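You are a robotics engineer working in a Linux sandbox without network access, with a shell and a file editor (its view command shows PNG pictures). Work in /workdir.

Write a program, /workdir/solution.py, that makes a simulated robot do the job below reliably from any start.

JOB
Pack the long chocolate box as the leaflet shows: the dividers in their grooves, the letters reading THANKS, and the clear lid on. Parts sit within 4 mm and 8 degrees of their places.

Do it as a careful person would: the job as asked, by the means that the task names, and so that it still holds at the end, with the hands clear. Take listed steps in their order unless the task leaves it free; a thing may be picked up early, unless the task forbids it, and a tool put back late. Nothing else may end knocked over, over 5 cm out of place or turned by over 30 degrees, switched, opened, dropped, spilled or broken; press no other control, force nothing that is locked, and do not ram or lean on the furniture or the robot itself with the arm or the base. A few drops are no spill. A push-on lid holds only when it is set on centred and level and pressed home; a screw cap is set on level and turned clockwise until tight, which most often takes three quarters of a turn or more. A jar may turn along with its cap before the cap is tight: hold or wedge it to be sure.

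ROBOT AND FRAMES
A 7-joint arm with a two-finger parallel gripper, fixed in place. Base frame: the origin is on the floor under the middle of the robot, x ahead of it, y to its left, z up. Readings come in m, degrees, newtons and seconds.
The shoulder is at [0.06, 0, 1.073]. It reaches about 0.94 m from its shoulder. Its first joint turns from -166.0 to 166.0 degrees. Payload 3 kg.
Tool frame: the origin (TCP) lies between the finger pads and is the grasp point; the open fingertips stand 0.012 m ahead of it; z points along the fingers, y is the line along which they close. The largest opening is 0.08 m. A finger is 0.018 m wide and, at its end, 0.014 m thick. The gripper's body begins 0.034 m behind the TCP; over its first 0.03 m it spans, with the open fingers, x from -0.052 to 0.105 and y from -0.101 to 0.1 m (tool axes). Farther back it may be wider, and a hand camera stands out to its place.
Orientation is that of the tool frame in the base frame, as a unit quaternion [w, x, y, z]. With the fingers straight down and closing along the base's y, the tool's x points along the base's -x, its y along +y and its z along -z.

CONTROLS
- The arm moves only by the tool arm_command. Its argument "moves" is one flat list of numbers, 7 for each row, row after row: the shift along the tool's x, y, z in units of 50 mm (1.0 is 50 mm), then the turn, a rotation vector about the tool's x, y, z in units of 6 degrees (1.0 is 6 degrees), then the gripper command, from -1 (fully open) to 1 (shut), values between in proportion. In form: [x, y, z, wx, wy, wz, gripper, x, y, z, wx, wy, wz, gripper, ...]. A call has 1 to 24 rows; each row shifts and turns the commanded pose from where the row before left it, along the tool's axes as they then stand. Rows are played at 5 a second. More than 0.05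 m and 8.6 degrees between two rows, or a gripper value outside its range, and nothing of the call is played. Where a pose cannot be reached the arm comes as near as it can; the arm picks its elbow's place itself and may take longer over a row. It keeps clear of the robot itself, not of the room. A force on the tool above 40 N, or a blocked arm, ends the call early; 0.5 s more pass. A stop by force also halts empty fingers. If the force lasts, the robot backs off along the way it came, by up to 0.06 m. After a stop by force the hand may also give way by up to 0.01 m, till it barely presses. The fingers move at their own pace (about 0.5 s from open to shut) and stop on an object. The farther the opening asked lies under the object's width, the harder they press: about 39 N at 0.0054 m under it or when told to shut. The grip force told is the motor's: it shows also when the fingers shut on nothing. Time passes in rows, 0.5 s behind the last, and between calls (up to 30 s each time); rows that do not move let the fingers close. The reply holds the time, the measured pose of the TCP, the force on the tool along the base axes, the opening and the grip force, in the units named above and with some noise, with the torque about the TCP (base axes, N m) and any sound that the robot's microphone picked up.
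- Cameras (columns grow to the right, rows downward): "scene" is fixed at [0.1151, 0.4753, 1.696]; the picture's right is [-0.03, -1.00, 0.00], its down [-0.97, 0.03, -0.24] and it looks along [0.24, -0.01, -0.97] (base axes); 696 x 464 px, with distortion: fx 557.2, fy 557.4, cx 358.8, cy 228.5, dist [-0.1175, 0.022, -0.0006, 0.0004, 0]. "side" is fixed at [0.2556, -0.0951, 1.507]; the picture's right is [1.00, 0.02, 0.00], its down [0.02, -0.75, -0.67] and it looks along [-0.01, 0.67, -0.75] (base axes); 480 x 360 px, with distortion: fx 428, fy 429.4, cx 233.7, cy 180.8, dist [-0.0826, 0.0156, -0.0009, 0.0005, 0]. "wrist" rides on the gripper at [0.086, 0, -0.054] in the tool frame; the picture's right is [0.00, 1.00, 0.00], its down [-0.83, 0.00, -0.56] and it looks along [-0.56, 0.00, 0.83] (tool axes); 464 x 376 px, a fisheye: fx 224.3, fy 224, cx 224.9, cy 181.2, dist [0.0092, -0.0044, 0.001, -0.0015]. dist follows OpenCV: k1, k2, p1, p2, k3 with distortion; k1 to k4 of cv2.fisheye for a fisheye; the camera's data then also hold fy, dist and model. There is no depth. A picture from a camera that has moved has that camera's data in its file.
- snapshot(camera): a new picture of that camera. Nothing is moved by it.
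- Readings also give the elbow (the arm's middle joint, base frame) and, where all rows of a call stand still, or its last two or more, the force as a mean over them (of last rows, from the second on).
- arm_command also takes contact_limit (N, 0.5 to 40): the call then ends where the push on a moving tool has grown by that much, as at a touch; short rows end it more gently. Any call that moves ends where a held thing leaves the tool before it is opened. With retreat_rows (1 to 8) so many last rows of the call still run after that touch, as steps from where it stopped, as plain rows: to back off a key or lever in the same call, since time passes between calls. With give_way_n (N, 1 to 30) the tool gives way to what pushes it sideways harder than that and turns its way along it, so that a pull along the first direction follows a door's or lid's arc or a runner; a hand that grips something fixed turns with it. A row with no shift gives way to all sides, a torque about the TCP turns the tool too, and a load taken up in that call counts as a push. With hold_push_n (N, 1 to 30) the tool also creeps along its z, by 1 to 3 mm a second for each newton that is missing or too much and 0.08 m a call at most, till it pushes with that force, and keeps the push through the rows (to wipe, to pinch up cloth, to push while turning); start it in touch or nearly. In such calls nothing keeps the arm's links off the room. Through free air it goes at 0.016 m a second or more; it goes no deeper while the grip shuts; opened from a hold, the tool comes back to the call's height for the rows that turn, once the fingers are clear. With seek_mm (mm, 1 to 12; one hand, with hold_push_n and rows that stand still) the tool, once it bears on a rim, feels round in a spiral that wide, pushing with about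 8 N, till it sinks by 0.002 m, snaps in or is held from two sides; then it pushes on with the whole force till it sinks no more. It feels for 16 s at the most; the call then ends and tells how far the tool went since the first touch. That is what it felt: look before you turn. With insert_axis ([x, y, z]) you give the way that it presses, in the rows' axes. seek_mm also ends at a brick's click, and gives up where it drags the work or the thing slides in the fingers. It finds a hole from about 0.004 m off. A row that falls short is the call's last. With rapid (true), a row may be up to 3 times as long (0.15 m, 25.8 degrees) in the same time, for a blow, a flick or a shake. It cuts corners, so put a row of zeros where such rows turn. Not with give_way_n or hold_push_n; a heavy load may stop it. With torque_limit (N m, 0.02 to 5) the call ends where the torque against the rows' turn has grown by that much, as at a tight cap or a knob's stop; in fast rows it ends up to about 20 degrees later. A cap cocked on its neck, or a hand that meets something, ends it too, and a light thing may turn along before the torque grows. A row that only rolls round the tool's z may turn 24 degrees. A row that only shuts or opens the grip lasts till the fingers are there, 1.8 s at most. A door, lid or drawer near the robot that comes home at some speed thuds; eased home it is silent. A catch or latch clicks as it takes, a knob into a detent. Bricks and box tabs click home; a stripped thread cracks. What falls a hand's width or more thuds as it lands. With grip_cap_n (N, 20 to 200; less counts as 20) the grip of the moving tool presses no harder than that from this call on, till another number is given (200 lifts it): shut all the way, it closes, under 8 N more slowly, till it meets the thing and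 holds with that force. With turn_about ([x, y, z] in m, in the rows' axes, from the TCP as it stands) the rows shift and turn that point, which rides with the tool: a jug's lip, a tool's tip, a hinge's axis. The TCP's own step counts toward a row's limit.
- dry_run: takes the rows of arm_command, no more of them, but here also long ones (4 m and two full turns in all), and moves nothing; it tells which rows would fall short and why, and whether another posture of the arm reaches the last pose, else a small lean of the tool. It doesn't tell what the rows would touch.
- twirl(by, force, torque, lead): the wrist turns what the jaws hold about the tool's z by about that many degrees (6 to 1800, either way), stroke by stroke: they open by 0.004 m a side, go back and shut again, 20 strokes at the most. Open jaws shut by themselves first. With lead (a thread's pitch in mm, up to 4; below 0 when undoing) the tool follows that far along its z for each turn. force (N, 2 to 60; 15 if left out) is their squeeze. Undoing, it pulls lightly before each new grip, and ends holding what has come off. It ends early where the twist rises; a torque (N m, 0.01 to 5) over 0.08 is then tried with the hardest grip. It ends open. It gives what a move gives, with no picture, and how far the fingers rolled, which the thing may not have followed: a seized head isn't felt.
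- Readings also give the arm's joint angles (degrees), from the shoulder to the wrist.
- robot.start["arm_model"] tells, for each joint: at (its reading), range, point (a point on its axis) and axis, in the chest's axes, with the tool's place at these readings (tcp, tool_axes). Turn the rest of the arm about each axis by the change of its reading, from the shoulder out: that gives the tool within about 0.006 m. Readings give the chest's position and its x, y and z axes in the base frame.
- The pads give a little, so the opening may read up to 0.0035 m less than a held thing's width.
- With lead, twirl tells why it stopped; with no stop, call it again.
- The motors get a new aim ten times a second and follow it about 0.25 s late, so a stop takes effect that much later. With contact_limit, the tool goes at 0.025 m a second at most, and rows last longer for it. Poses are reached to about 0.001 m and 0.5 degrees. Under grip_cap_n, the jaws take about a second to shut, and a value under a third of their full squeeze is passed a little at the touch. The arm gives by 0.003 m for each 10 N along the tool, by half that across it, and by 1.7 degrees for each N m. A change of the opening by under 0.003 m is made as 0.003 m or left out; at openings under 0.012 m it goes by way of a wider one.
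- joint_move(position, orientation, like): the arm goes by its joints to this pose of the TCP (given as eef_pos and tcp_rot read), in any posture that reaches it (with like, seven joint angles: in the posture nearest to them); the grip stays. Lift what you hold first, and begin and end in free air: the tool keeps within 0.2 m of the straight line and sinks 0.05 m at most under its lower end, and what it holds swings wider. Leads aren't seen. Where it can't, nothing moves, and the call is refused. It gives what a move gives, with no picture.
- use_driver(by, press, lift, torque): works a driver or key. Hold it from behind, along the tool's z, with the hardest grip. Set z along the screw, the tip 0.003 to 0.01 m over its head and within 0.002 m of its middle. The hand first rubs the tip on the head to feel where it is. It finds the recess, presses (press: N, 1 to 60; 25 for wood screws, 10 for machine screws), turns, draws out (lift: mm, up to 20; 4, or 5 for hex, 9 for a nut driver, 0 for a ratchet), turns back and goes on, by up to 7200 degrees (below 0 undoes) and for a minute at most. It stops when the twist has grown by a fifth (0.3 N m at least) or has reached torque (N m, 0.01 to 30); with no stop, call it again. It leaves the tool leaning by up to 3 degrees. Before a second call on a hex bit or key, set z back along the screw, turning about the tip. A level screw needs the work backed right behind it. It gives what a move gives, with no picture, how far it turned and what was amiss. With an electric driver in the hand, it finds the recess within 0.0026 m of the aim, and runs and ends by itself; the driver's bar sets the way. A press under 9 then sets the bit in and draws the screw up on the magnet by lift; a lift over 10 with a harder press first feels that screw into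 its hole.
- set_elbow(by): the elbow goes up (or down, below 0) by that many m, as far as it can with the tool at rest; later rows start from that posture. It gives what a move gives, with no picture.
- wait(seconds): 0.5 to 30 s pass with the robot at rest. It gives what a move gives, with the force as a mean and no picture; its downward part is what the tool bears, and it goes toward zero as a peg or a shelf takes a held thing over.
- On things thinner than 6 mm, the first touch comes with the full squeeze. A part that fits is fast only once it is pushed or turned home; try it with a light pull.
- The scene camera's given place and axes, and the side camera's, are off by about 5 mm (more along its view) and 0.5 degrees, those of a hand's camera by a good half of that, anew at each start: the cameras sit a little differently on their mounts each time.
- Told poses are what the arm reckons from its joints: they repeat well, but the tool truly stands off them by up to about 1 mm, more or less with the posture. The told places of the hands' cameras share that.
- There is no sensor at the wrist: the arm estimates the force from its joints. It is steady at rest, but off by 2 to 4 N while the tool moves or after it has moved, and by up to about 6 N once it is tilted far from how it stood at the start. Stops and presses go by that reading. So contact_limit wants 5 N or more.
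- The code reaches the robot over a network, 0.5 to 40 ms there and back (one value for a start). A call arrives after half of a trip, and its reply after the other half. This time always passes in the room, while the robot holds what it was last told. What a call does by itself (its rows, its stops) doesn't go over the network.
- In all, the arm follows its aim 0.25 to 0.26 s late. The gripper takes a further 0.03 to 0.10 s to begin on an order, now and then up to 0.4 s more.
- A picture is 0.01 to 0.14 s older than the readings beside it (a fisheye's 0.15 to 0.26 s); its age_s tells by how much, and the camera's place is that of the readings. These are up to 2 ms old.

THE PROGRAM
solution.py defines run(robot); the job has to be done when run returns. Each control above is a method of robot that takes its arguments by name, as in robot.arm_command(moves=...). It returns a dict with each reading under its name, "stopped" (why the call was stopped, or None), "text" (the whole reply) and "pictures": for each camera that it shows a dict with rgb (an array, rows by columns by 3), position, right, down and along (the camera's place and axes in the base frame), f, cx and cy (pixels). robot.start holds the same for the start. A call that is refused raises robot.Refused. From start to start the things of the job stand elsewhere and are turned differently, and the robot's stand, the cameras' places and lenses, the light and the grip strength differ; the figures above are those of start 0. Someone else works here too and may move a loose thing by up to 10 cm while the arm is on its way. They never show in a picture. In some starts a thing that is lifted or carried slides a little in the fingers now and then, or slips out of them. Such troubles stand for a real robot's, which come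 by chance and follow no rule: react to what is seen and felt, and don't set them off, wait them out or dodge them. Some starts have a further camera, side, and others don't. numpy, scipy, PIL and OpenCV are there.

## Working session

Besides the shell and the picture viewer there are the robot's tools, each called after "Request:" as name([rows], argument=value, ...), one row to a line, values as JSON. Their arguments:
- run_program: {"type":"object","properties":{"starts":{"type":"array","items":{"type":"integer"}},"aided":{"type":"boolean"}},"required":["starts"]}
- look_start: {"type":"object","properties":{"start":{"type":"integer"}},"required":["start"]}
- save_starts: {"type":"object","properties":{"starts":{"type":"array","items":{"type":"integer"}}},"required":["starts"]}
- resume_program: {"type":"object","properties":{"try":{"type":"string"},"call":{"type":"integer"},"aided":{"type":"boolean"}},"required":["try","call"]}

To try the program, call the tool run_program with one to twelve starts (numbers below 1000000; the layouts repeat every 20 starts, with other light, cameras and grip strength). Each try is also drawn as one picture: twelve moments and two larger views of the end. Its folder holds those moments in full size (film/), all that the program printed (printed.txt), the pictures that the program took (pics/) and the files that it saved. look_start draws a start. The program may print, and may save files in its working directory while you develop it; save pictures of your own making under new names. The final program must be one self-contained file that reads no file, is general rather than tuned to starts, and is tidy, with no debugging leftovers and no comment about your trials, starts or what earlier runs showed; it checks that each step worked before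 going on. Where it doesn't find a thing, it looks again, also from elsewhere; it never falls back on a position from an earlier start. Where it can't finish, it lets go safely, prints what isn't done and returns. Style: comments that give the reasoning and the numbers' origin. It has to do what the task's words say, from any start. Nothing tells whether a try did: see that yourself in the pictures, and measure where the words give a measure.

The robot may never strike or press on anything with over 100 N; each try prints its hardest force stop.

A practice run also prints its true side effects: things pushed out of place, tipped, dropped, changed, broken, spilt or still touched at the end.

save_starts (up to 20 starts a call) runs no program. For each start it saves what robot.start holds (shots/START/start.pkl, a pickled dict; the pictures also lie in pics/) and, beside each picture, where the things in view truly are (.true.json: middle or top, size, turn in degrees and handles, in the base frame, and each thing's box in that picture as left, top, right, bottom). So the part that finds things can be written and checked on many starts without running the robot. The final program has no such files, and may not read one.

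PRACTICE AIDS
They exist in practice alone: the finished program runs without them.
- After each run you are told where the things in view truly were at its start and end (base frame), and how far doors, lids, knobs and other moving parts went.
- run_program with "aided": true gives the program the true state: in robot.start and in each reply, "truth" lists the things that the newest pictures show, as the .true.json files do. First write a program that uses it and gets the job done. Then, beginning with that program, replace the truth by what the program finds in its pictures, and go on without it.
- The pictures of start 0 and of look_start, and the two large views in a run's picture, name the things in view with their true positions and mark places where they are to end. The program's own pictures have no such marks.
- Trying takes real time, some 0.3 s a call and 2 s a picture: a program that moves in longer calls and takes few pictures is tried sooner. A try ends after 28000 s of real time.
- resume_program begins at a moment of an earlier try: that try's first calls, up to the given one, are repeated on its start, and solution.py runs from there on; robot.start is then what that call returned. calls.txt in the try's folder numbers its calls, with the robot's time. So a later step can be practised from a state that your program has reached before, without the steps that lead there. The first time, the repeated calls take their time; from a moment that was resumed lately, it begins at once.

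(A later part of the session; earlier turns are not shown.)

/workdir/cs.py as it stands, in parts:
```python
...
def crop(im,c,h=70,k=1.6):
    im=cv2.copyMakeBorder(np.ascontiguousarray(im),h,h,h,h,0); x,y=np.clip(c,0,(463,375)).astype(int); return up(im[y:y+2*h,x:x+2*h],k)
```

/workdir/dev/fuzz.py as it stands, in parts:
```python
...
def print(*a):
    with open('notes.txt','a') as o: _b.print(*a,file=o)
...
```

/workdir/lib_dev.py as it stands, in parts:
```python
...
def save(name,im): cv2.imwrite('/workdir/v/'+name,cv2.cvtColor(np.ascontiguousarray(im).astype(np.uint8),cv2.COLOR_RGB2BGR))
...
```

View /workdir/runs/048_start249/film.png

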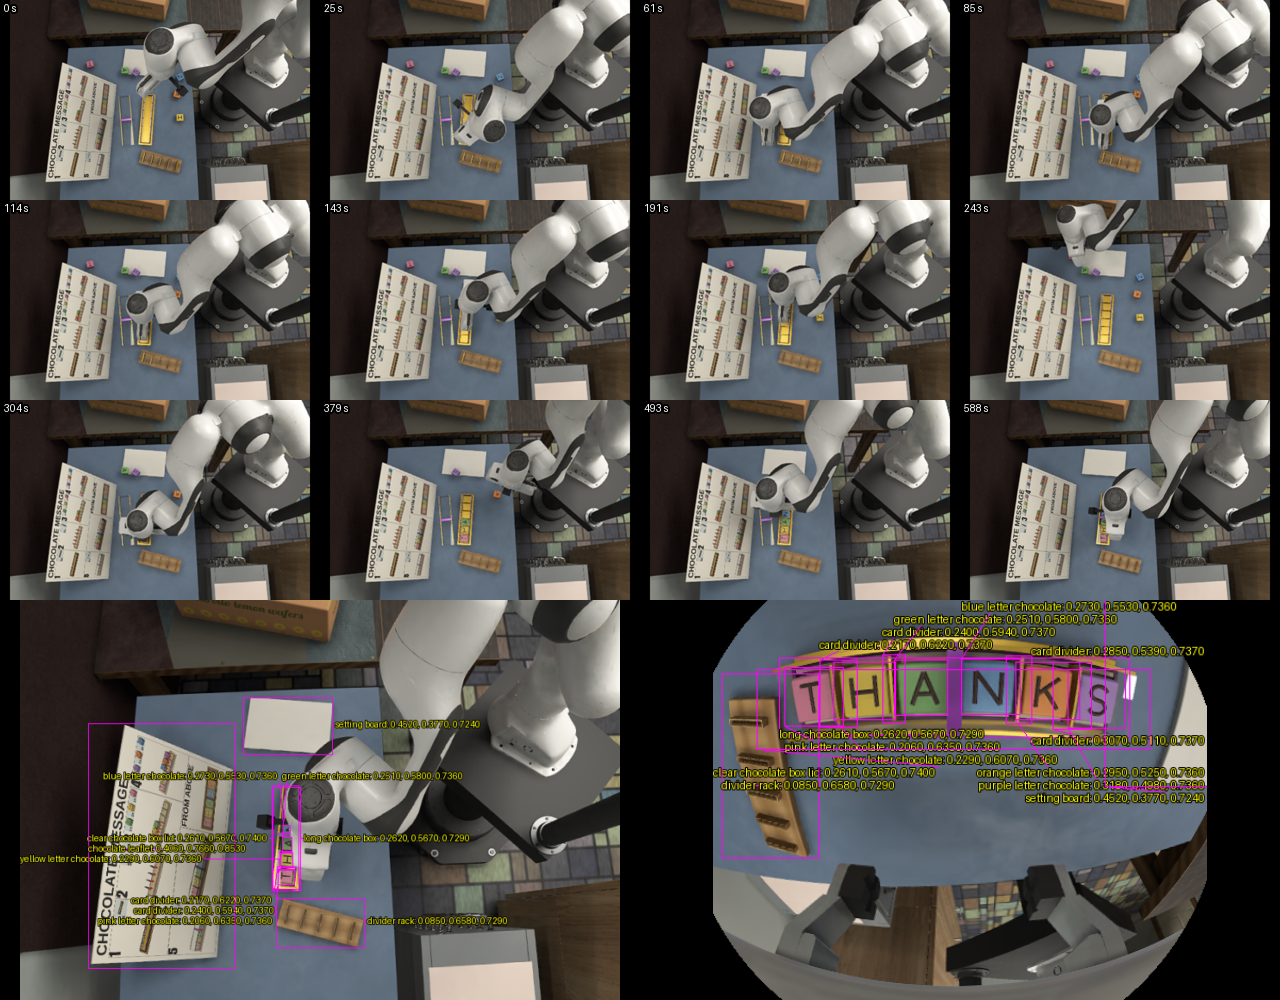

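```bash
cd /workdir && cat src/h_pack.py | sed -n 1,420p
```

```text
# ------------------------------------------------------------------------------------------ job

TOUCH = 9               # N; less than 8 is mistaken for a contact when the arm changes direction


def wiggle(first, last, swings):
    """Steps from one to another, each put off the straight way by a swing (x, y)."""
    return np.linspace(first, last, len(swings)) + np.pad(swings, ((0, 0), (0, 4)))


# The parts have less play than the arm and the camera together can be off by. So each is tipped,
# one corner goes in first with room to spare, and nudges its wall while the part is levelled: that
# leaves all the play to the other side. Where that doesn't help, the part is wiggled as it passes
# the rim, 14 mm over the floor; the lagging arm makes about two thirds of each swing.
# Given are the first corner and the steps of its way, as shifts from its place and turns about itself.
WAYS_IN = dict(
    # 0.5 mm of play to each wall, and 1 mm to each side of a groove. The nudge goes on while the
    # second end passes the rim, faster than the arm's jitter, so that the touch is never lost.
    divider=((-CARD[0], 0, -CARD[2]),
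             [(1.5, 0, 18, 0, -12, 0),
              *wiggle((1.5, 0, 15.5, 0, -12, 0), (1.5, 0, 11.5, 0, -12, 0), [(0, y) for y in (2, -2, 2, -2, 1)]),
              (1.5, 0, 10, 0, -12, 0), (-0.8, 0, 10, 0, -10, 0), (-4.3, 0, 10, 0, -2.5, 0), (-4.3, 0, 8, 0, -1, 0),
              (-4, 0, 1, 0, 0, 0)]),
    # 1.75 mm to each divider, whose top is 26 mm up, and 1.5 mm to each wall.
    letter=((-LETTER[0], 0, -LETTER[2]),
            [(1.5, 0, 30, 0, -10, 0), (1.5, 0, 23, 0, -10, 0), (-1.2, 0, 22.5, 0, -9, 0), (-1.2, 0, 21.5, 0, 0, 0),
             *wiggle((0, 0, 15.5, 0, 0, 0), (0, 0, 12, 0, 0, 0), [(-1, 1.6), (-1, -1.6), (1, -1.6), (1, 1.6)] * 2),
             (0, 0, 10, 0, 0, 0), (0, 0, 1, 0, 0, 0)]),
    # About 1 mm all round the walls; it is levelled first across the box and then along it.
    lid=(-LID, [(-1.8, -1.8, 18, 6, -3, 0), (-1.8, -1.8, 11, 6, -3, 0), (1.5, 1.5, 10.8, 6, -3, 0),
                (1.5, 1.5, 10.5, 0, -3, 0), (1.5, 0.8, 10, 0, 0, 0), (0.5, 0.3, 6, 0, 0, 0), (0.5, 0.3, 0, 0, 0, 0)]))
ENDS = (0, 180)         # which end goes in first: that away from the camera, or that towards it


def way_in(kind, place, grip, end):
    """The tool's poses on the way into a place."""
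    corner, steps = WAYS_IN[kind]
    tool = place @ inv(grip)
    pivot = nearest_way(place, tool) @ turn(z=end) @ shift(*corner)
    return [pivot @ step(numbers) @ inv(pivot) @ tool for numbers in steps]


def from_above(top, depth, pitch=0):
    """The tool's pose in a part's frame, closing along its y, with the fingertips reaching `depth`
    below its top."""
    tips = 12 * np.cos(np.radians(pitch)) + 9 * abs(np.sin(np.radians(pitch)))
    return shift(z=top - depth + tips) @ DOWN @ turn(y=pitch)


# The hand is tipped where it has to reach far or keep clear of something.
CARD_HOLDS = [from_above(CARD[2], 15, pitch) for pitch in (0, 10, -10, 20, -15)]
FLIPS = (turn(), turn(x=180), turn(y=180), turn(z=180))     # a divider looks the same after each


def resting_face(where):
    """The turn of a part's frame that has its z most nearly up."""
    faces = (turn(), turn(x=180), turn(x=90), turn(x=-90), turn(y=90), turn(y=-90))
    return max(faces, key=lambda face: (where @ face)[2, 2])


def at_rest(where, half):
    """The pose of a part of these half sizes once it has settled on the table."""
    face = resting_face(where)
    return flat(*where[:2, 3], heading_of(where @ face), np.abs(face[:3, 2]) @ half) @ inv(face)


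def tipping_moves(where):
    """Ways to tip a letter that lies on its side or face over its edge: the hold, and the hand's
    pitch on letting go. Those that begin with the hand nearly upright come first."""
    resting, moves = resting_face(where), []
    top = np.abs(resting[:3, 2]) @ LETTER
    for (first, last), spin in product(((-18, 45), (-10, 48), (45, -18), (38, -20)), range(0, 360, 90)):
        frame = resting @ turn(z=spin)
        side = 1 if tilt_of(where) > 135 else frame[2, 0]       # 1 where the strokes face the camera
        if side * np.sign(last) > 0.9 and tilt_of(where @ resting) < 20:
            moves.append((frame @ from_above(top, 18, first), last))
    return moves


def carrying_moves(where):
    """Like tipping_moves, but the letter is only carried off. The last resorts, for a tight spot,
    take it by its corners, by its very top, or with the hand aslant."""
    level, top, moves = inv(where) @ levelled(where @ resting_face(where)), np.abs(where[2, :3]) @ LETTER, []
    for spin, depth, pitch, roll in product(range(0, 360, 15), (top + 1, 12, 7),
                                            (0, 10, -10, 17, -17, -23, 30, 40), (0, 15, -15)):
        hold = level @ turn(z=spin) @ from_above(top, depth, pitch) @ turn(x=roll)
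        twist = np.degrees(np.arccos(min(np.abs(hold[:3, 1]).max(), 1)))        # between the pads and its faces
        if depth > 7 or twist < 20:
            moves.append((abs(pitch) + abs(roll) + 2.5 * twist - depth + 100 * (depth == 7), (hold, pitch)))
    return [move for _, move in sorted(moves, key=lambda move: move[0])]


def standing(card):
    """A divider's pose once it has tipped from its lower corner onto its long edge, on the table."""
    corner = np.array([-np.sign(card[2, 0]), 0, -1]) * CARD
    return flat(*apply(card, corner)[:2], heading_of(card)) @ shift(*-corner)


def span(name, hold):
    """A part's width between the pads."""
    return 2 * np.abs(hold[:3, 1]) @ half_size(name)


def effort(pick, put):
    """Less is better: little turning of the wrist, well away from its stops."""
    a, b = polar(pick)[3], polar(put)[3]
    return abs(a - b) + abs(a - 230) / 2 + abs(b - 230) / 2


def in_place(where, place):
    """Whether a part sits within the 4 mm and 8 degrees that the job allows."""
    miss = six_of(inv(place) @ where)
    return np.linalg.norm(miss[:3]) < 4 and np.linalg.norm(miss[3:]) < 8


class Packer(Workplace):
    """The steps of the job. Each may be begun again after a trouble, with or without its part in hand."""

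    def __init__(self, robot):
        super().__init__(robot)
        self.hold = None            # how the last part was taken
        self.origin = None          # and where from
        self.jolted = False         # whether it has since been pushed against something
        self.rack_home = None       # once the rack has been drawn away: the hold, and where it stood
        self.lid_astray = False     # whether the lid may lie otherwise than level on the table
        self.doubts = set()         # the parts that were put in, but did not show in their places

    # -- taking and putting

    def can_put(self, kind, place, grip, opening, *gone, ends=ENDS):
        ways = (way_in(kind, place, grip, end) for end in ends)
        return any(all(self.feasible(way[i], opening, 'box', *gone) for i in (0, 2, -1)) for way in ways)

    def plan_hold(self, kind, name, part, holds, openings, places):
        """Of the holds (tool poses in the part's frame) and their mirror images, the first with
        which the part can be both taken and put into one of the places; or None."""
        for hold in holds:
            plans = [(effort(part @ way, place @ way), way) for way in (hold, turn(z=180) @ hold)
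                     if self.feasible(part @ way, openings[0], name)
                     for place in places if self.can_put(kind, place, inv(way), openings[1], name)]
            if plans:
                return min(plans, key=lambda plan: plan[0])[1]
        return None

    def descend(self, name, tool, grazing=False):
        """With `grazing`, the fingertips are meant to touch what the part lies on, so they go slowly."""
        stride, short = (0.6, 3.2) if grazing else (5, 2)
        self.arm.move(hover(tool), raised(tool, 24))
        if not self.arm.move(tool, stride=stride, touch=TOUCH) and distance(self.arm.tool, tool) > short:
            self.lift()
            raise Trouble(f'the fingers met something on the way to the {name}')

    def pick(self, name, part, hold, grazing=False):
        self.descend(name, part @ hold, grazing)
        self.take(name, part, hold)

    def go_and_pick(self, name, part, hold, opening, grazing=False):
        self.arm.set_opening(opening)
        self.go([hover(part @ hold)])
        self.pick(name, part, hold, grazing)
        self.lift()

    def take(self, name, part, hold):
        """Shut the fingers; they have to stop on the part's width, less the 3.5 mm that the pads may
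        give. A part that is taken by its corners may turn till its faces meet the pads."""
        arm, opening = self.arm, self.arm.opening
        least = 2 * half_size(name)[np.abs(hold[:3, 1]) > 0.45].min()
        arm.set_opening(0)
        if not max(least - 3.5, EMPTY) < arm.width < span(name, hold) + 1.5:
            self.release(opening)
            raise Trouble(f'the fingers did not get the {name}')
        # The pads bring the part to their middle and square to themselves.
        planned, measured = inv(hold), inv(arm.tool) @ part
        self.held, self.grip = name, shift(*(measured - planned)[:3, 3] * (1, 0, 1)) @ planned
        self.hold, self.origin, self.jolted = hold, part, False
        self.parts.pop(name, None)

    def lift(self):
        self.arm.move(hover(self.arm.tool), stride=15)

    def release(self, opening):
        self.arm.set_opening(opening)
        self.held = None
        self.lift()

    def lower(self, wheres):
        """Carry the held part to the first of these poses that there is a way to, the last bit
        gently and only till it touches; returns that pose."""
        for where in wheres:
            tool = where @ inv(self.grip)
            with suppress(NoWay):
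                self.go([hover(tool)])
                self.arm.move(raised(tool, 14))
                self.arm.move(tool, stride=3, touch=TOUCH)
                return where
        raise NoWay(f'there is no free way to set the {self.held} down')

    def set_down(self, wheres, opening):
        self.parts[self.held] = self.lower(wheres)
        self.release(opening)

    def check_grip(self, view, x=1.2, z=2.5):
        """Measure the held part again, given how far it may have slid along the pads in x and z.
        Unless it is jolted, it only slides down. Returns whether it showed clearly."""
        view, guess = copy.copy(view), view.tool @ self.grip
        sigma = (x, 0.5, z, 0.2, 0.7, 0.4)
        view.hand = [] if self.held == 'divider' else view.hand[:len(hand_blocks(0))]
        if self.held == 'lid':
            where, share = fit_lid(view, guess, sigma)
        elif self.held == 'divider':    # its one corner can't tell a turn from a slide
            where, share = fit_held_card(view, guess, np.multiply(sigma, (0.5, 1, 1, 1, 0, 1)))
        else:                           # from one guess alone, a stroke may be taken for its neighbour
            sigma = np.multiply(sigma, (1, 1, 1, 1, 4, 1) if self.jolted else (0.25, 1, 1, 1, 0.5, 1))
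            where, share = best_of(fit(letter_model(self.held), [view], raised(guess, -slide), sigma)
                                   for slide in (0, 4, 8))
        if share < (0.8 if self.held == 'divider' else 0.55):
            return False
        self.grip = inv(view.tool) @ where
        return True

    def insert(self, kind, place_in, either_way, opening, ends=ENDS):
        """Put the held part into its place, which `place_in` gives for a pose of the box, and let go."""
        arm, place = self.arm, place_in(self.parts['box'])
        ways = [way for way in both_ways(place)[:1 + either_way] if self.can_put(kind, way, self.grip, opening)]
        if not ways:
            raise Trouble(f'the place for the {self.held} is out of reach')
        place = min(ways, key=lambda way: effort(arm.tool, way @ inv(self.grip)))
        for aside in (0, 25, -25):      # another background may show the held part better
            view = self.look_over(place @ inv(self.grip), aside)
            place = nearest_way(place_in(self.refit('box', view)), place)
            if self.check_grip(view):
                break
        end = next((end for end in ends if self.can_put(kind, place, self.grip, opening, ends=[end])
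                    and arm.accepts(way_in(kind, place, self.grip, end))), None)
        if end is None:
            raise Trouble(f'the arm cannot tip the {self.held} into its place')
        over = way_in(kind, place, self.grip, end)[0]
        arm.move(raised(over, max(CARRY_HEIGHT - over[2, 3], 10)), raised(over, 10))
        arm.move(raised(over, 2))
        # From here the box is seen as the part was, so that the errors of the camera's mount cancel.
        place = nearest_way(place_in(self.refit('box', self.look())), place)
        way = way_in(kind, place, self.grip, end)
        if kind == 'letter':        # the fingertips have to stay over the rim
            tips = apply(way[-1], finger_points(opening))[:, 2].min() - self.parts['box'][2, 3]
            way[-1] = raised(way[-1], max(RIM + 1 - tips, 0))
        if not arm.move(*way, stride=2, touch=TOUCH) and distance(arm.tool, way[-1]) > 2.5:
            self.jolted = True
            self.lift()
            raise Trouble(f'the {self.held} did not go in')
        self.release(opening)
        # The box has gone along with the nudge.
        self.parts['box'] = levelled(shift(*(way[-1] @ self.grip - place)[:2, 3]) @ self.parts['box'])

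    def shows(self, model, place_in, least):
        """Whether the part that was just let go shows in its place, from one side or the other."""
        tool = self.arm.tool
        for aside in (35, -35):
            view = self.look_over(raised(tool, -20), aside)
            box = self.refit('box', view)
            where, share = fit(model, [view], place_in(box), (1.2, 1.2, 1.2, 2, 2, 1.5), BOX.at(box), 5)
            if share > least and in_place(where, place_in(box)):
                return True
        return False

    def needs_redoing(self, label, shown):
        """A part that doesn't show in its place is put in anew, but only once: the doubt may be the camera's."""
        redo = not shown and label not in self.doubts
        (self.doubts.discard if shown else self.doubts.add)(label)
        return redo

    def take_out(self, name, place):
        """Take the last part out again, as it was let go. The step then has to begin anew."""
        origin, self.parts[name] = self.origin, place
        hold = min((shift(z=2) @ way @ self.hold for way in both_ways(np.eye(4))),
                   key=lambda hold: effort(self.arm.tool, place @ hold))
        self.go([hover(place @ hold)])
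        self.pick(name, place, hold)
        self.origin = origin
        self.lift()
        raise Trouble(f'the {name} did not show in its place')

    # -- sliding

    def plan_slide(self, name, lots, opening, serves):
        """For the rack or the lid: a hold from the first lot that has one, and the shortest free way
        over the table to a pose that serves."""
        self.survey()
        start, half = self.parts[name], half_size(name)
        vacated = self.table.chart.covered(start, half[0] + 15, half[1] + 15)
        others, shell = self.others(name), Block(-half, half).surface(10)
        lots = [[hold for hold in holds if self.feasible(start @ hold, opening, name)] for holds in lots]
        steps = [0, 15, -15, 30, -30, 45, -45, 60, -60, 80, -80, 110, -110, 150, -150]
        changes = sorted(product(steps, steps, (0, 12, -12, 24, -24)), key=lambda c: np.hypot(*c[:2]) + abs(c[2]))
        for holds, (x, y, angle) in product(lots, changes[1:]):
            # Fingers that stand beside a part can only push it ahead of them.
            holds = [hold for hold in holds
                     if abs(hold[1, 3]) < half[1] or -np.sign(hold[1, 3]) * y >= 2 * abs(x) + abs(angle)]
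            way = [start @ flat(share * x, share * y, share * angle) for share in (0.25, 0.5, 0.75, 1)]
            # It has to serve even if the part stays a little behind.
            if (holds and all(block.gap(apply(at, shell)).min() > 4 for at in way for block in others)
                    and serves(way[-2]) and serves(way[-1])
                    and all(self.table.bare_share(at, *half[:2], vacated) > 0.95 for at in way)):
                for hold in holds:
                    if all(self.feasible(at @ hold, opening, name) for at in way):
                        return hold, way
        raise Trouble(f'there is no room to slide the {name}')

    def slide_rack(self, hold, goal):
        """Take the rack by its plate and draw it over the table."""
        self.arm.set_opening(74)
        rack = self.refit('rack', self.look_over(self.parts['rack'] @ hold))
        self.pick('rack', rack, hold)
        try:
            self.arm.move(raised(flat(*goal[:2, 3], heading_of(goal), rack[2, 3]) @ hold, 0.5), stride=4, touch=TOUCH)
        finally:
            self.parts['rack'] = levelled(self.arm.tool @ self.grip)
            self.release(74)

    def slide_lid(self):
        """Draw the lid away from the leaflet with the fingers behind its far side or, where there is
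        no room for them, on its top. From 3 mm off they come 5 mm nearer: the arm gives by the rest."""
        sides = list(product((0, -10, -17), (90, -90)))
        behind = [turn(z=spin) @ shift(-LID[1] - 12) @ from_above(LID[2], 12, pitch) for pitch, spin in sides]
        on_top = [turn(z=spin) @ from_above(LID[2], -3, pitch) for pitch, spin in sides[:4]]
        hold, way = self.plan_slide('lid', (behind, on_top), 50, lambda lid: self.plan_lid(lid) is not None)
        nearer = shift(y=-5 * np.sign(hold[1, 3])) if abs(hold[1, 3]) > LID[1] else shift(z=-5)
        self.arm.set_opening(50)
        lid = self.refit('lid', self.look_over(self.parts['lid'] @ hold))
        self.descend('lid', lid @ hold)
        way = [flat(*at[:2, 3], heading_of(at), lid[2, 3]) for at in way]
        self.arm.move(*(at @ nearer @ hold for at in (lid, *way)), way[-1] @ hold, stride=4)
        self.parts['lid'] = way[-1]
        self.lift()

    # -- dividers

    def plan_divider(self, rack, source, index):
        places = both_ways(groove(self.parts['box'], index))
        return self.plan_hold('divider', 'rack', slot(rack, source), CARD_HOLDS, (14, 14), places)

    def fetch_divider(self, index):
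        """Take the nearest divider; if it is too far off or under the leaflet, draw the rack nearer."""
        source = min(self.slots, key=lambda i: polar(slot(self.parts['rack'], i))[0])
        if self.plan_divider(self.parts['rack'], source, index) is None:
            holds = [flat(0, y, spin) @ from_above(2 * PLATE[2], 7)
                     for y, spin in product((0, 45, -45, 75, -75), (90, -90))]
            hold, way = self.plan_slide('rack', [holds], 74, lambda rack: all(
                self.plan_divider(rack, i, index) is not None for i in self.slots))
            self.rack_home = self.rack_home or (hold, self.parts['rack'])
            self.slide_rack(hold, way[-1])
        hold = self.plan_divider(self.parts['rack'], source, index)
        if hold is None:
            raise Trouble('no divider is in reach')
        self.arm.set_opening(14)
        rack = self.refit('rack', self.look_over(slot(self.parts['rack'], source) @ hold))
        self.pick('divider', slot(rack, source), hold)
        self.slots.remove(source)
        self.lift()

    def regrip_divider(self, index):
        """Let the divider drop onto its long edge on the table, between loosened fingers, and take
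        it anew. That tells how deep it sits between them, and a picture tells the rest."""
        arm, places = self.arm, both_ways(groove(self.parts['box'], index))
        hold = max(CARD_HOLDS, key=lambda hold: any(self.can_put('divider', place, inv(hold), 14) for place in places))
        self.grip = max((self.grip @ flip for flip in FLIPS), key=lambda grip: np.trace((grip @ hold)[:3, :3]))
        card = arm.tool @ self.grip
        heading = heading_of(card @ turn(z=90)) - 90 - azimuth(card[:3, 3])
        # From a corner it falls onto the long edge, as long as that rises by less than 56 degrees.
        drops = (flat(*spot, azimuth(spot) + heading + angle) @ turn(y=slope) for slope, spot, angle in product(
            (0, 20, -20, 40, -40), self.free_spots('divider', card[:2, 3]), (0, 40, -40, 80, -80)))
        drops = (raised(drop, 2 - apply(drop, SIGNS * CARD)[:, 2].min()) for drop in drops)
        stand = standing(self.lower(drop for drop in drops if self.feasible(drop @ inv(self.grip), 14)
                                    and self.feasible(standing(drop) @ hold, 14)))
        tumbled = abs(self.origin[2, 2]) < 0.9
        arm.set_opening(7)
        arm.move(stand @ hold, stride=3, touch=TOUCH)
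        self.take('divider', stand, hold)
        arm.move(raised(arm.tool, 20), stride=15)
        if not self.check_grip(self.look(), x=6, z=0.3) and tumbled:
            self.put_back()
            raise Trouble('the divider did not show between the fingers')

    def plan_by_faces(self, card):
        """For a fallen divider that stands or leans steeply: the upright pose that the closing fingers
        bring it to, the hold and their opening; or None."""
        lean = np.degrees(np.arctan2(card[2, 1], np.hypot(*card[:2, 1])))
        corners = apply(card, SIGNS * CARD * (1, 0, 1))
        foot = flat(*corners[corners[:, 2].argmin(), :2], heading_of(card @ turn(z=90)) - 90, corners[:, 2].min())
        upright = foot @ turn(x=-lean) @ inv(foot) @ card
        top = apply(upright, SIGNS * CARD)[:, 2].max()
        opening = 16 + 2 * (top - foot[2, 3]) * abs(card[2, 1])
        for depth, pitch, along, spin in product((13, 9, 6), (0, 15, -15, 30), (0, 10, -10), (0, 180)):
            tool = flat(*upright[:2, 3], heading_of(foot) + spin) @ shift(along) @ from_above(top, depth, pitch)
            if (abs(lean) < 40 and top - depth < corners[:, 2].max() - 4
                    and all(self.feasible(tool, width, 'divider') for width in (opening, 2))):
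                return upright, inv(upright) @ tool, opening
        return None

    def edge_holds(self, card):
        """The free holds from edge to edge, with a corner of the fingertips near the card's rim. With
        each comes a turn of the card's frame that has x between the fingers and z towards that rim."""
        for flip in [flip @ quarter for quarter in (turn(), turn(y=90)) for flip in FLIPS]:
            frame, rim = card @ flip, np.abs(flip[:3, 2]) @ CARD
            hinge, rise = frame[:3, 0], frame[2, 2]
            if abs(hinge[2]) > 0.5 or rise < -0.15:
                continue
            ahead = np.cross(hinge, (0, 0, 1)) / np.hypot(*hinge[:2])
            axes = np.column_stack([ahead, hinge, np.cross(ahead, hinge)])
            width = 2 * np.abs(flip[:3, 0]) @ CARD
            pitches = (25, -15, 35, -22, 10, 2, -2)
            for pitch, inset in (*product(pitches, (8, 4)), *product(pitches, (15, 22))):
                # Where the card lies flat, the corner comes right down on what it lies on.
                for depth in (1.8,) if rise < 0.15 else (4, 1.8):
                    corner = raised(pose(apply(frame, (0, 0, rim - inset)), axes), -depth)
                    tool = corner @ DOWN @ turn(y=pitch) @ shift(9 * np.sign(pitch), 0, -12)
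                    if all(self.feasible(raised(tool, 3), width + more, 'divider') for more in (12, 0)):
                        yield flip, inv(card) @ tool
                        break
```

```bash
cd /workdir && python -c "
from PIL import Image
im=Image.open('runs/048_start249/film/07_243s.png'); print(im.size)
w,h=im.size
im.crop((int(w*.48),int(h*.42),int(w*.72),int(h*.9))).resize((600,800),Image.LANCZOS).save('v/c249.png')"; sed -n 420,761p src/h_pack.py
```

```text
(640, 400)

    def edge_moves(self, card, rests, by_sides=False):
        """The holds by its ends, or also by its long sides, that bring a divider to one of these
        resting poses; each with that pose."""
        holds = [(flip, hold) for flip, hold in self.edge_holds(card) if by_sides or abs(flip[0, 0]) > 0.5]
        for rest in rests:
            moves = ((hold, way @ inv(flip)) for way in both_ways(rest) for flip, hold in holds)
            yield from islice(((hold, goal) for hold, goal in moves
                               if tilt_of(goal @ hold @ DOWN) < 55 and self.feasible(goal @ hold, 50, 'divider')), 1)

    def leaning_rests(self, card):
        """Against the rack's plate, clear of its frames and at 27 degrees: a steeper divider slides off."""
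        sides = [turn(z=side) @ shift(along, PLATE[0]) for side in (90, -90) for along in (18, -18, 54, -54)]
        for spot in sides + [turn(z=end) @ shift(0, PLATE[1]) for end in (0, 180)]:
            edge = raised(self.parts['rack'] @ spot, 2 * PLATE[2] + 1.5)
            if distance(edge, card) > 20 and self.table.bare_share(edge @ shift(y=22), 20, 8) > 0.7:
                yield edge @ turn(x=63) @ shift(0, CARD[1], -8.5)

    def plan_by_edges(self, card):
        """This near the table the hand can tip by some 70 degrees: too little to stand a lying divider
        up at once. So it is first leaned on the rack, and before that, if need be, laid elsewhere.
        Returns the next hold and the pose to let go in, or None."""
        spots = [flat(*spot, azimuth(spot) + spin) for spot in self.free_spots('divider', card[:2, 3])
                 for spin in range(0, 360, 30)]
        upright = [raised(spot, CARD[2] + 0.5) for spot in spots]
        lying = [raised(spot, 6) @ turn(x=90) for spot in spots]
        leaning = [rest for rest in self.leaning_rests(card) if any(self.edge_moves(rest, upright))]
        detours = ((hold, goal) for hold, goal in islice(self.edge_moves(card, lying, by_sides=True), 30)
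                   if any(self.edge_moves(raised(goal, -5), leaning)))
        return next(chain(self.edge_moves(card, upright), self.edge_moves(card, leaning), detours), None)

    def fetch_fallen_divider(self):
        """Unless it has fallen home. Only one that lies too flat to be taken by its faces is taken by its edges."""
        for _ in range(5):
            self.arm.set_opening(80)
            card = self.measure_divider(self.origin)
            if self.tick_off(card):
                return
            plan = self.plan_by_faces(card)
            if plan:
                self.go_and_pick('divider', *plan)
                self.jolted = True
                return
            plan = self.plan_by_edges(card)
            if plan is None:
                raise Trouble('there is no way to take the fallen divider')
            hold, goal = plan
            self.go_and_pick('divider', card, hold, span('divider', hold) + 12, grazing=True)
            self.set_down([goal], span('divider', hold) + 12)
        raise Trouble('the fallen divider could not be stood up')

    def tick_off(self, card):
        """If a measured divider sits in a groove or a slot, note that; returns whether it does."""
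        for (filled, index, place), flip in product(self.empty_seats(), FLIPS):
            if in_place(card @ flip, place):
                filled.add(index)
                del self.parts['divider']
                return True
        return False

    def place_divider(self, index):
        if 'divider' in self.parts:
            self.fetch_fallen_divider()
        if index in self.grooves:
            return
        if not self.held:
            self.fetch_divider(index)
        if self.jolted:
            self.regrip_divider(index)
        # With the ends taking turns, one nudge makes up for the other.
        self.insert('divider', partial(groove, index=index), True, 14, ENDS[::-1] if index % 2 else ENDS)
        # It counts as a stray one till it has been seen in its groove, from both sides.
        tool, self.parts['divider'] = raised(self.arm.tool, -20), groove(self.parts['box'], index)
        views = [self.look_over(tool, aside) for aside in (45, -45)]
        place = groove(self.refit('box', views[-1]), index)
        card, score = best_of(improve(self.clues_in(views), seat_guesses(place)))
        if score < 0.16 or not self.tick_off(card):
            raise Trouble('the divider did not show in its groove')

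    # -- letters

    def letter_places(self, letter):
        return both_ways(cell(self.parts['box'], letter))[:1 + (letter in TWO_WAY)]

    def plan_letter(self, letter, where):
        """A hold across the letter's height, so that the fingers come down over the box's walls and
        not on the dividers; or None."""
        if tilt_of(where) > 40:
            return None
        holds = [from_above(LETTER[2], 11, pitch) for pitch in (0, 10, -10, 20, -20)]
        return self.plan_hold('letter', letter, where, holds, (42, 38), self.letter_places(letter))

    def free_spots(self, name, near):
        """Bare places on the table to put a part down, the nearest first."""
        spots = self.table.open_spots(45)
        points = np.column_stack([spots, np.full(len(spots), 5)])
        spots = spots[np.min([block.gap(points) for block in self.others(name)], 0) > 50]
        radius = np.linalg.norm(spots - SHOULDER[:2], axis=1)
        picked = []
        for spot in spots[np.argsort(np.linalg.norm(spots - near, axis=1) + 2 * np.abs(radius - 480).clip(120))]:
            if all(np.linalg.norm(spot - other) > 55 for other in picked):
                picked.append(spot)
        return picked[:14]

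    def can_take(self, name, where, hold):
        return all(self.feasible(where @ hold, span(name, hold) + more, name) for more in (12, -4))

    def can_go_on(self, letter, drop):
        """Whether a letter that is let go like this can then go into the box or be tipped."""
        rest = at_rest(drop, LETTER)
        return (self.plan_letter(letter, rest) is not None
                or any(self.can_take(letter, rest, hold) for hold, _ in tipping_moves(rest)))

    def letter_drops(self, letter, hold, pitch, spin, spots):
        """Poses to let go of a letter in, with the hand at that pitch and as near that spin as may be."""
        for spot, heading in product(spots, sorted(range(100, 380, 30), key=lambda heading: abs(heading - spin))):
            drop = flat(*spot, azimuth(spot) + heading) @ DOWN @ turn(y=pitch) @ pose(axes=hold[:3, :3].T)
            drop = raised(drop, 0.7 - foot_of(drop))
            if self.feasible(drop @ hold, 54, letter) and self.can_go_on(letter, drop):
                yield drop

    def plan_shift(self, letter, where):
        """For a letter that can't go straight into the box: a hold, and some poses to let go of it in."""
        spots = self.free_spots(letter, where[:2, 3])
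        for hold, pitch in tipping_moves(where) + carrying_moves(where):
            if self.can_take(letter, where, hold):
                drops = list(islice(self.letter_drops(letter, hold, pitch, polar(where @ hold)[3], spots), 20))
                if drops:
                    return hold, drops
        raise Trouble(f'there is no way to take the {letter}')

    def take_letter(self, letter, where, read, hold):
        self.arm.set_opening(span(letter, hold) + 12)
        view, aloft = self.look_over(where @ hold), self.aloft(where)
        if aloft:
            view.be_picky(letter)
        sigma = np.where(np.abs(where[2, :3]) > 0.7, 0.3, 1.5)      # it can't have moved up or down
        seen, share = fit(letter_model(letter, read), [view], where, (*sigma, *(0.6 / sigma)),
                          self.blocks('box', 'rack', 'leaflet'), 6)
        if share < (0.3 if aloft else 0.5):
            raise Missing(letter)
        self.pick(letter, seen, hold)
        self.jolted = tilt_of(seen) % 90 > 5        # a propped letter's tilt is only roughly known
        self.lift()

    def fetch_letter(self, letter):
        """Unless it has fallen home."""
        for _ in range(5):
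            self.arm.set_opening(80)
            where, read = self.measure_letter(letter)
            if read and any(in_place(where, place) for place in self.letter_places(letter)):
                self.cells.add(letter)
                del self.parts[letter]
                return
            hold = self.plan_letter(letter, where) if read and not self.aloft(where) else None
            if hold is not None:
                self.take_letter(letter, where, read, hold)
                return
            hold, drops = self.plan_shift(letter, where)
            self.take_letter(letter, where, read, hold)
            self.set_down(drops, 54)
        raise Trouble(f'the {letter} could not be turned up')

    def place_letter(self, letter):
        place_in = partial(cell, letter=letter)
        if letter not in self.cells and not self.held:
            self.fetch_letter(letter)
        if self.held:
            self.insert('letter', place_in, letter in TWO_WAY, 38)
            self.cells.add(letter)
        if self.needs_redoing(f'the letter {letter}', self.shows(Model(stroke_edges(letter)), place_in, 0.7)):
            self.cells.remove(letter)
            self.take_out(letter, place_in(self.parts['box']))

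    # -- lid

    def plan_lid(self, lid):
        holds = [from_above(LID[2], 16, pitch) for pitch in (0, 10, -10)]
        return self.plan_hold('lid', 'lid', lid, holds, (60, 62), both_ways(lid_seat(self.parts['box'])))

    def fetch_lid(self):
        if self.plan_lid(self.parts['lid']) is None:
            self.slide_lid()
        hold = self.plan_lid(self.parts['lid'])
        self.arm.set_opening(60)
        lid = self.refit('lid', self.look_over(self.parts['lid'] @ hold))
        self.pick('lid', lid, hold)
        self.lift()

    def plan_roll(self, lid):
        """For a lid on its back or side: the arc on which the fingertips, pressed onto an upper edge,
        roll it onto its next face; or None. It topples at 68 degrees from its back, 41 from its side."""
        width, radius = np.abs(resting_face(lid)[:3, 1:3].T) @ LID * (1, 2) - (0, 1.5)
        angles = np.radians(np.linspace(0, 72 if tilt_of(lid) > 135 else 47, 9))
        for pitch, side, spin in product((0, -10, -17), (90, -90), (0, 180)):
            edge = flat(*lid[:2, 3], heading_of(lid) + side) @ shift(width)
            hand = turn(z=spin) @ DOWN @ turn(y=pitch) @ shift(z=-12)
            arc = [edge @ shift(2 + radius * np.sin(angle), 0, radius * np.cos(angle)) for angle in angles]
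            way = [point @ hand for point in (*arc, arc[-1] @ shift(12))]
            if (edge[:3, 0] @ lid[:3, 2] < 0.5 and self.table.bare_share(edge @ shift(20), 18, LID[0]) > 0.8
                    and all(self.feasible(tool, 50, 'lid') for tool in way)):
                return way
        return None

    def plan_lid_shift(self, lid):
        """A hold on a fallen lid, with the hand aslant if need be; the grip that the pads make of
        it; and a pose to set it down in, where there is most room."""
        face = resting_face(lid)
        top, strips = np.abs(face[:3, 2]) @ LID, self.table.open_strips(85, 45)
        for lean, pitch, spin in product((0, 10, -10, 20, -20, 30, -30), (0, 10, -10), (0, 180)):
            square = face @ turn(z=spin) @ from_above(top, 16, pitch)
            for strip in strips if self.can_take('lid', lid, turn(x=lean) @ square) else ():
                goal = raised(strip, top + 1) @ inv(face)
                if self.can_take('lid', goal, square) and self.plan_lid(raised(strip, LID[2])) is not None:
                    return turn(x=lean) @ square, inv(square), goal
        raise Trouble('there is no way to take the fallen lid')

    def right_lid(self):
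        """Stand a lid that has fallen, or sits askew on the box, on the table again."""
        for _ in range(6):
            self.arm.set_opening(80)
            lid = self.measure_lid()
            rest = at_rest(lid, LID)
            lying = tilt_of(lid @ inv(rest)) < 4 and lid[2, 3] < rest[2, 3] + 4
            if lying and tilt_of(lid) < 45:
                self.parts['lid'], self.lid_astray = rest, False
                return
            self.survey()
            lid = self.parts['lid'] = rest if lying else lid
            way = lying and self.plan_roll(lid)
            if way:
                self.arm.set_opening(50)
                self.go([hover(way[0])])
                self.descend('lid', raised(way[0], 4))
                self.arm.move(*way, stride=2, touch=2 * TOUCH)
                self.lift()
            else:
                hold, grip, goal = self.plan_lid_shift(lid)
                self.go_and_pick('lid', lid, hold, span('lid', hold) + 12)
                self.grip = grip
                self.set_down([goal], span('lid', hold) + 12)
        raise Trouble('the lid could not be turned up')

    def place_lid(self):
        if not self.held:
            if self.lid_astray:
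                self.right_lid()
            self.fetch_lid()
        self.insert('lid', lid_seat, True, 62)
        self.parts['lid'], self.lid_astray = lid_seat(self.parts['box']), True
        if self.needs_redoing('the lid', self.closed()):
            raise Trouble('the lid did not show in its place')

    def closed(self):
        """Whether the lid shows in its place, with the word under it. The box's walls can't be
        made out through the lid, so the letters tell where the box is."""
        box = self.parts['box']
        for back in (60, 30):
            view = self.look_from(box @ flat(0, 0, spin, 115) @ shift(-back) @ DOWN for spin in (90, -90, 0, 180))
            offsets = []
            for letter in WORD:
                where, share = fit(Model(stroke_edges(letter)), [view], cell(box, letter), (2, 2, 1, 1, 1, 2), reach=6)
                if share > 0.7:
                    offsets.append((where - cell(box, letter))[:3, 3])
            if len(offsets) > 3:        # glare or the ribbon may hide one or two
                seat = lid_seat(shift(*np.mean(offsets, 0)[:2]) @ box)
                lid, share = fit_lid(view, seat, (2, 2, 2, 1, 1, 1))
                if share > 0.5 and in_place(lid, seat):
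                    return True
        return False

    # -- the whole

    def put_back(self):
        """Set the held part down where it came from or, failing that, on what is right under it."""
        opening = span(self.held, self.hold) + 12
        try:
            self.set_down([raised(self.origin, 1)], opening)
        except NoWay:
            self.arm.move(raised(self.arm.tool, 15 - self.arm.tool[2, 3]), stride=3, touch=TOUCH)
            self.parts[self.held] = levelled(self.arm.tool @ self.grip)
            self.release(opening)

    def recover(self, trouble):
        """Find out how things stand after a trouble."""
        name = self.held
        if isinstance(trouble, Missing):
            self.search(trouble.name)
        elif name and isinstance(trouble, Slipped):
            self.parts[name] = flat(*self.arm.tool[:2, 3], heading_of(self.arm.tool @ self.grip), half_size(name)[2])
            self.release(span(name, self.hold) + 12)
            self.lid_astray = name == 'lid'
            if name in WORD:
                self.search(name)
        elif name == 'divider' and span(name, self.hold) < 2 * CARD[2] - 5:
            self.jolted = True      # held by its faces, it can be taken anew without being let go
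        elif name:
            self.put_back()

    def attempt(self, action, *arguments):
        """Begin a step again after each trouble, a few times; returns whether it was done."""
        last = None
        for _ in range(10):
            try:
                if last:
                    self.recover(last)
                action(*arguments)
                return True
            except (Trouble, ValueError, cv2.error) as trouble:     # the latter two: a fit with nothing to fit
                print(f'Trouble: {trouble}.')
                last = trouble
        self.let_go()
        return False

    def let_go(self):
        with suppress(Trouble):
            if self.held and self.arm.width > EMPTY:
                self.put_back()
        with suppress(Trouble):
            self.release(self.arm.width + 12)

    def pack(self):
        """Each stage has to be complete before the next; returns what is not done."""
        if not self.attempt(self.survey):
            return ['anything, since the parts were not found']
        divided = all(self.attempt(self.place_divider, index) for index in range(5))
        undone = [f'divider {i + 1}' for i in range(5) if i not in self.grooves]
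        if self.rack_home and not self.attempt(self.slide_rack, *self.rack_home):
            undone.append('the rack back where it stood')
        # A letter that is hemmed in by others gets a second turn.
        for letter in 2 * WORD if divided else ():
            if letter not in self.cells:
                self.attempt(self.place_letter, letter)
        undone += [f'the letter {letter}' for letter in WORD if letter not in self.cells]
        if len(self.cells) < len(WORD) or not self.attempt(self.place_lid):
            undone.append('the lid')
        return undone + [f'the check of {label}' for label in sorted(self.doubts)]


def run(robot):
    undone = Packer(robot).pack()
    print(f'Not done: {", ".join(undone)}.' if undone else 'The box is packed.')
```

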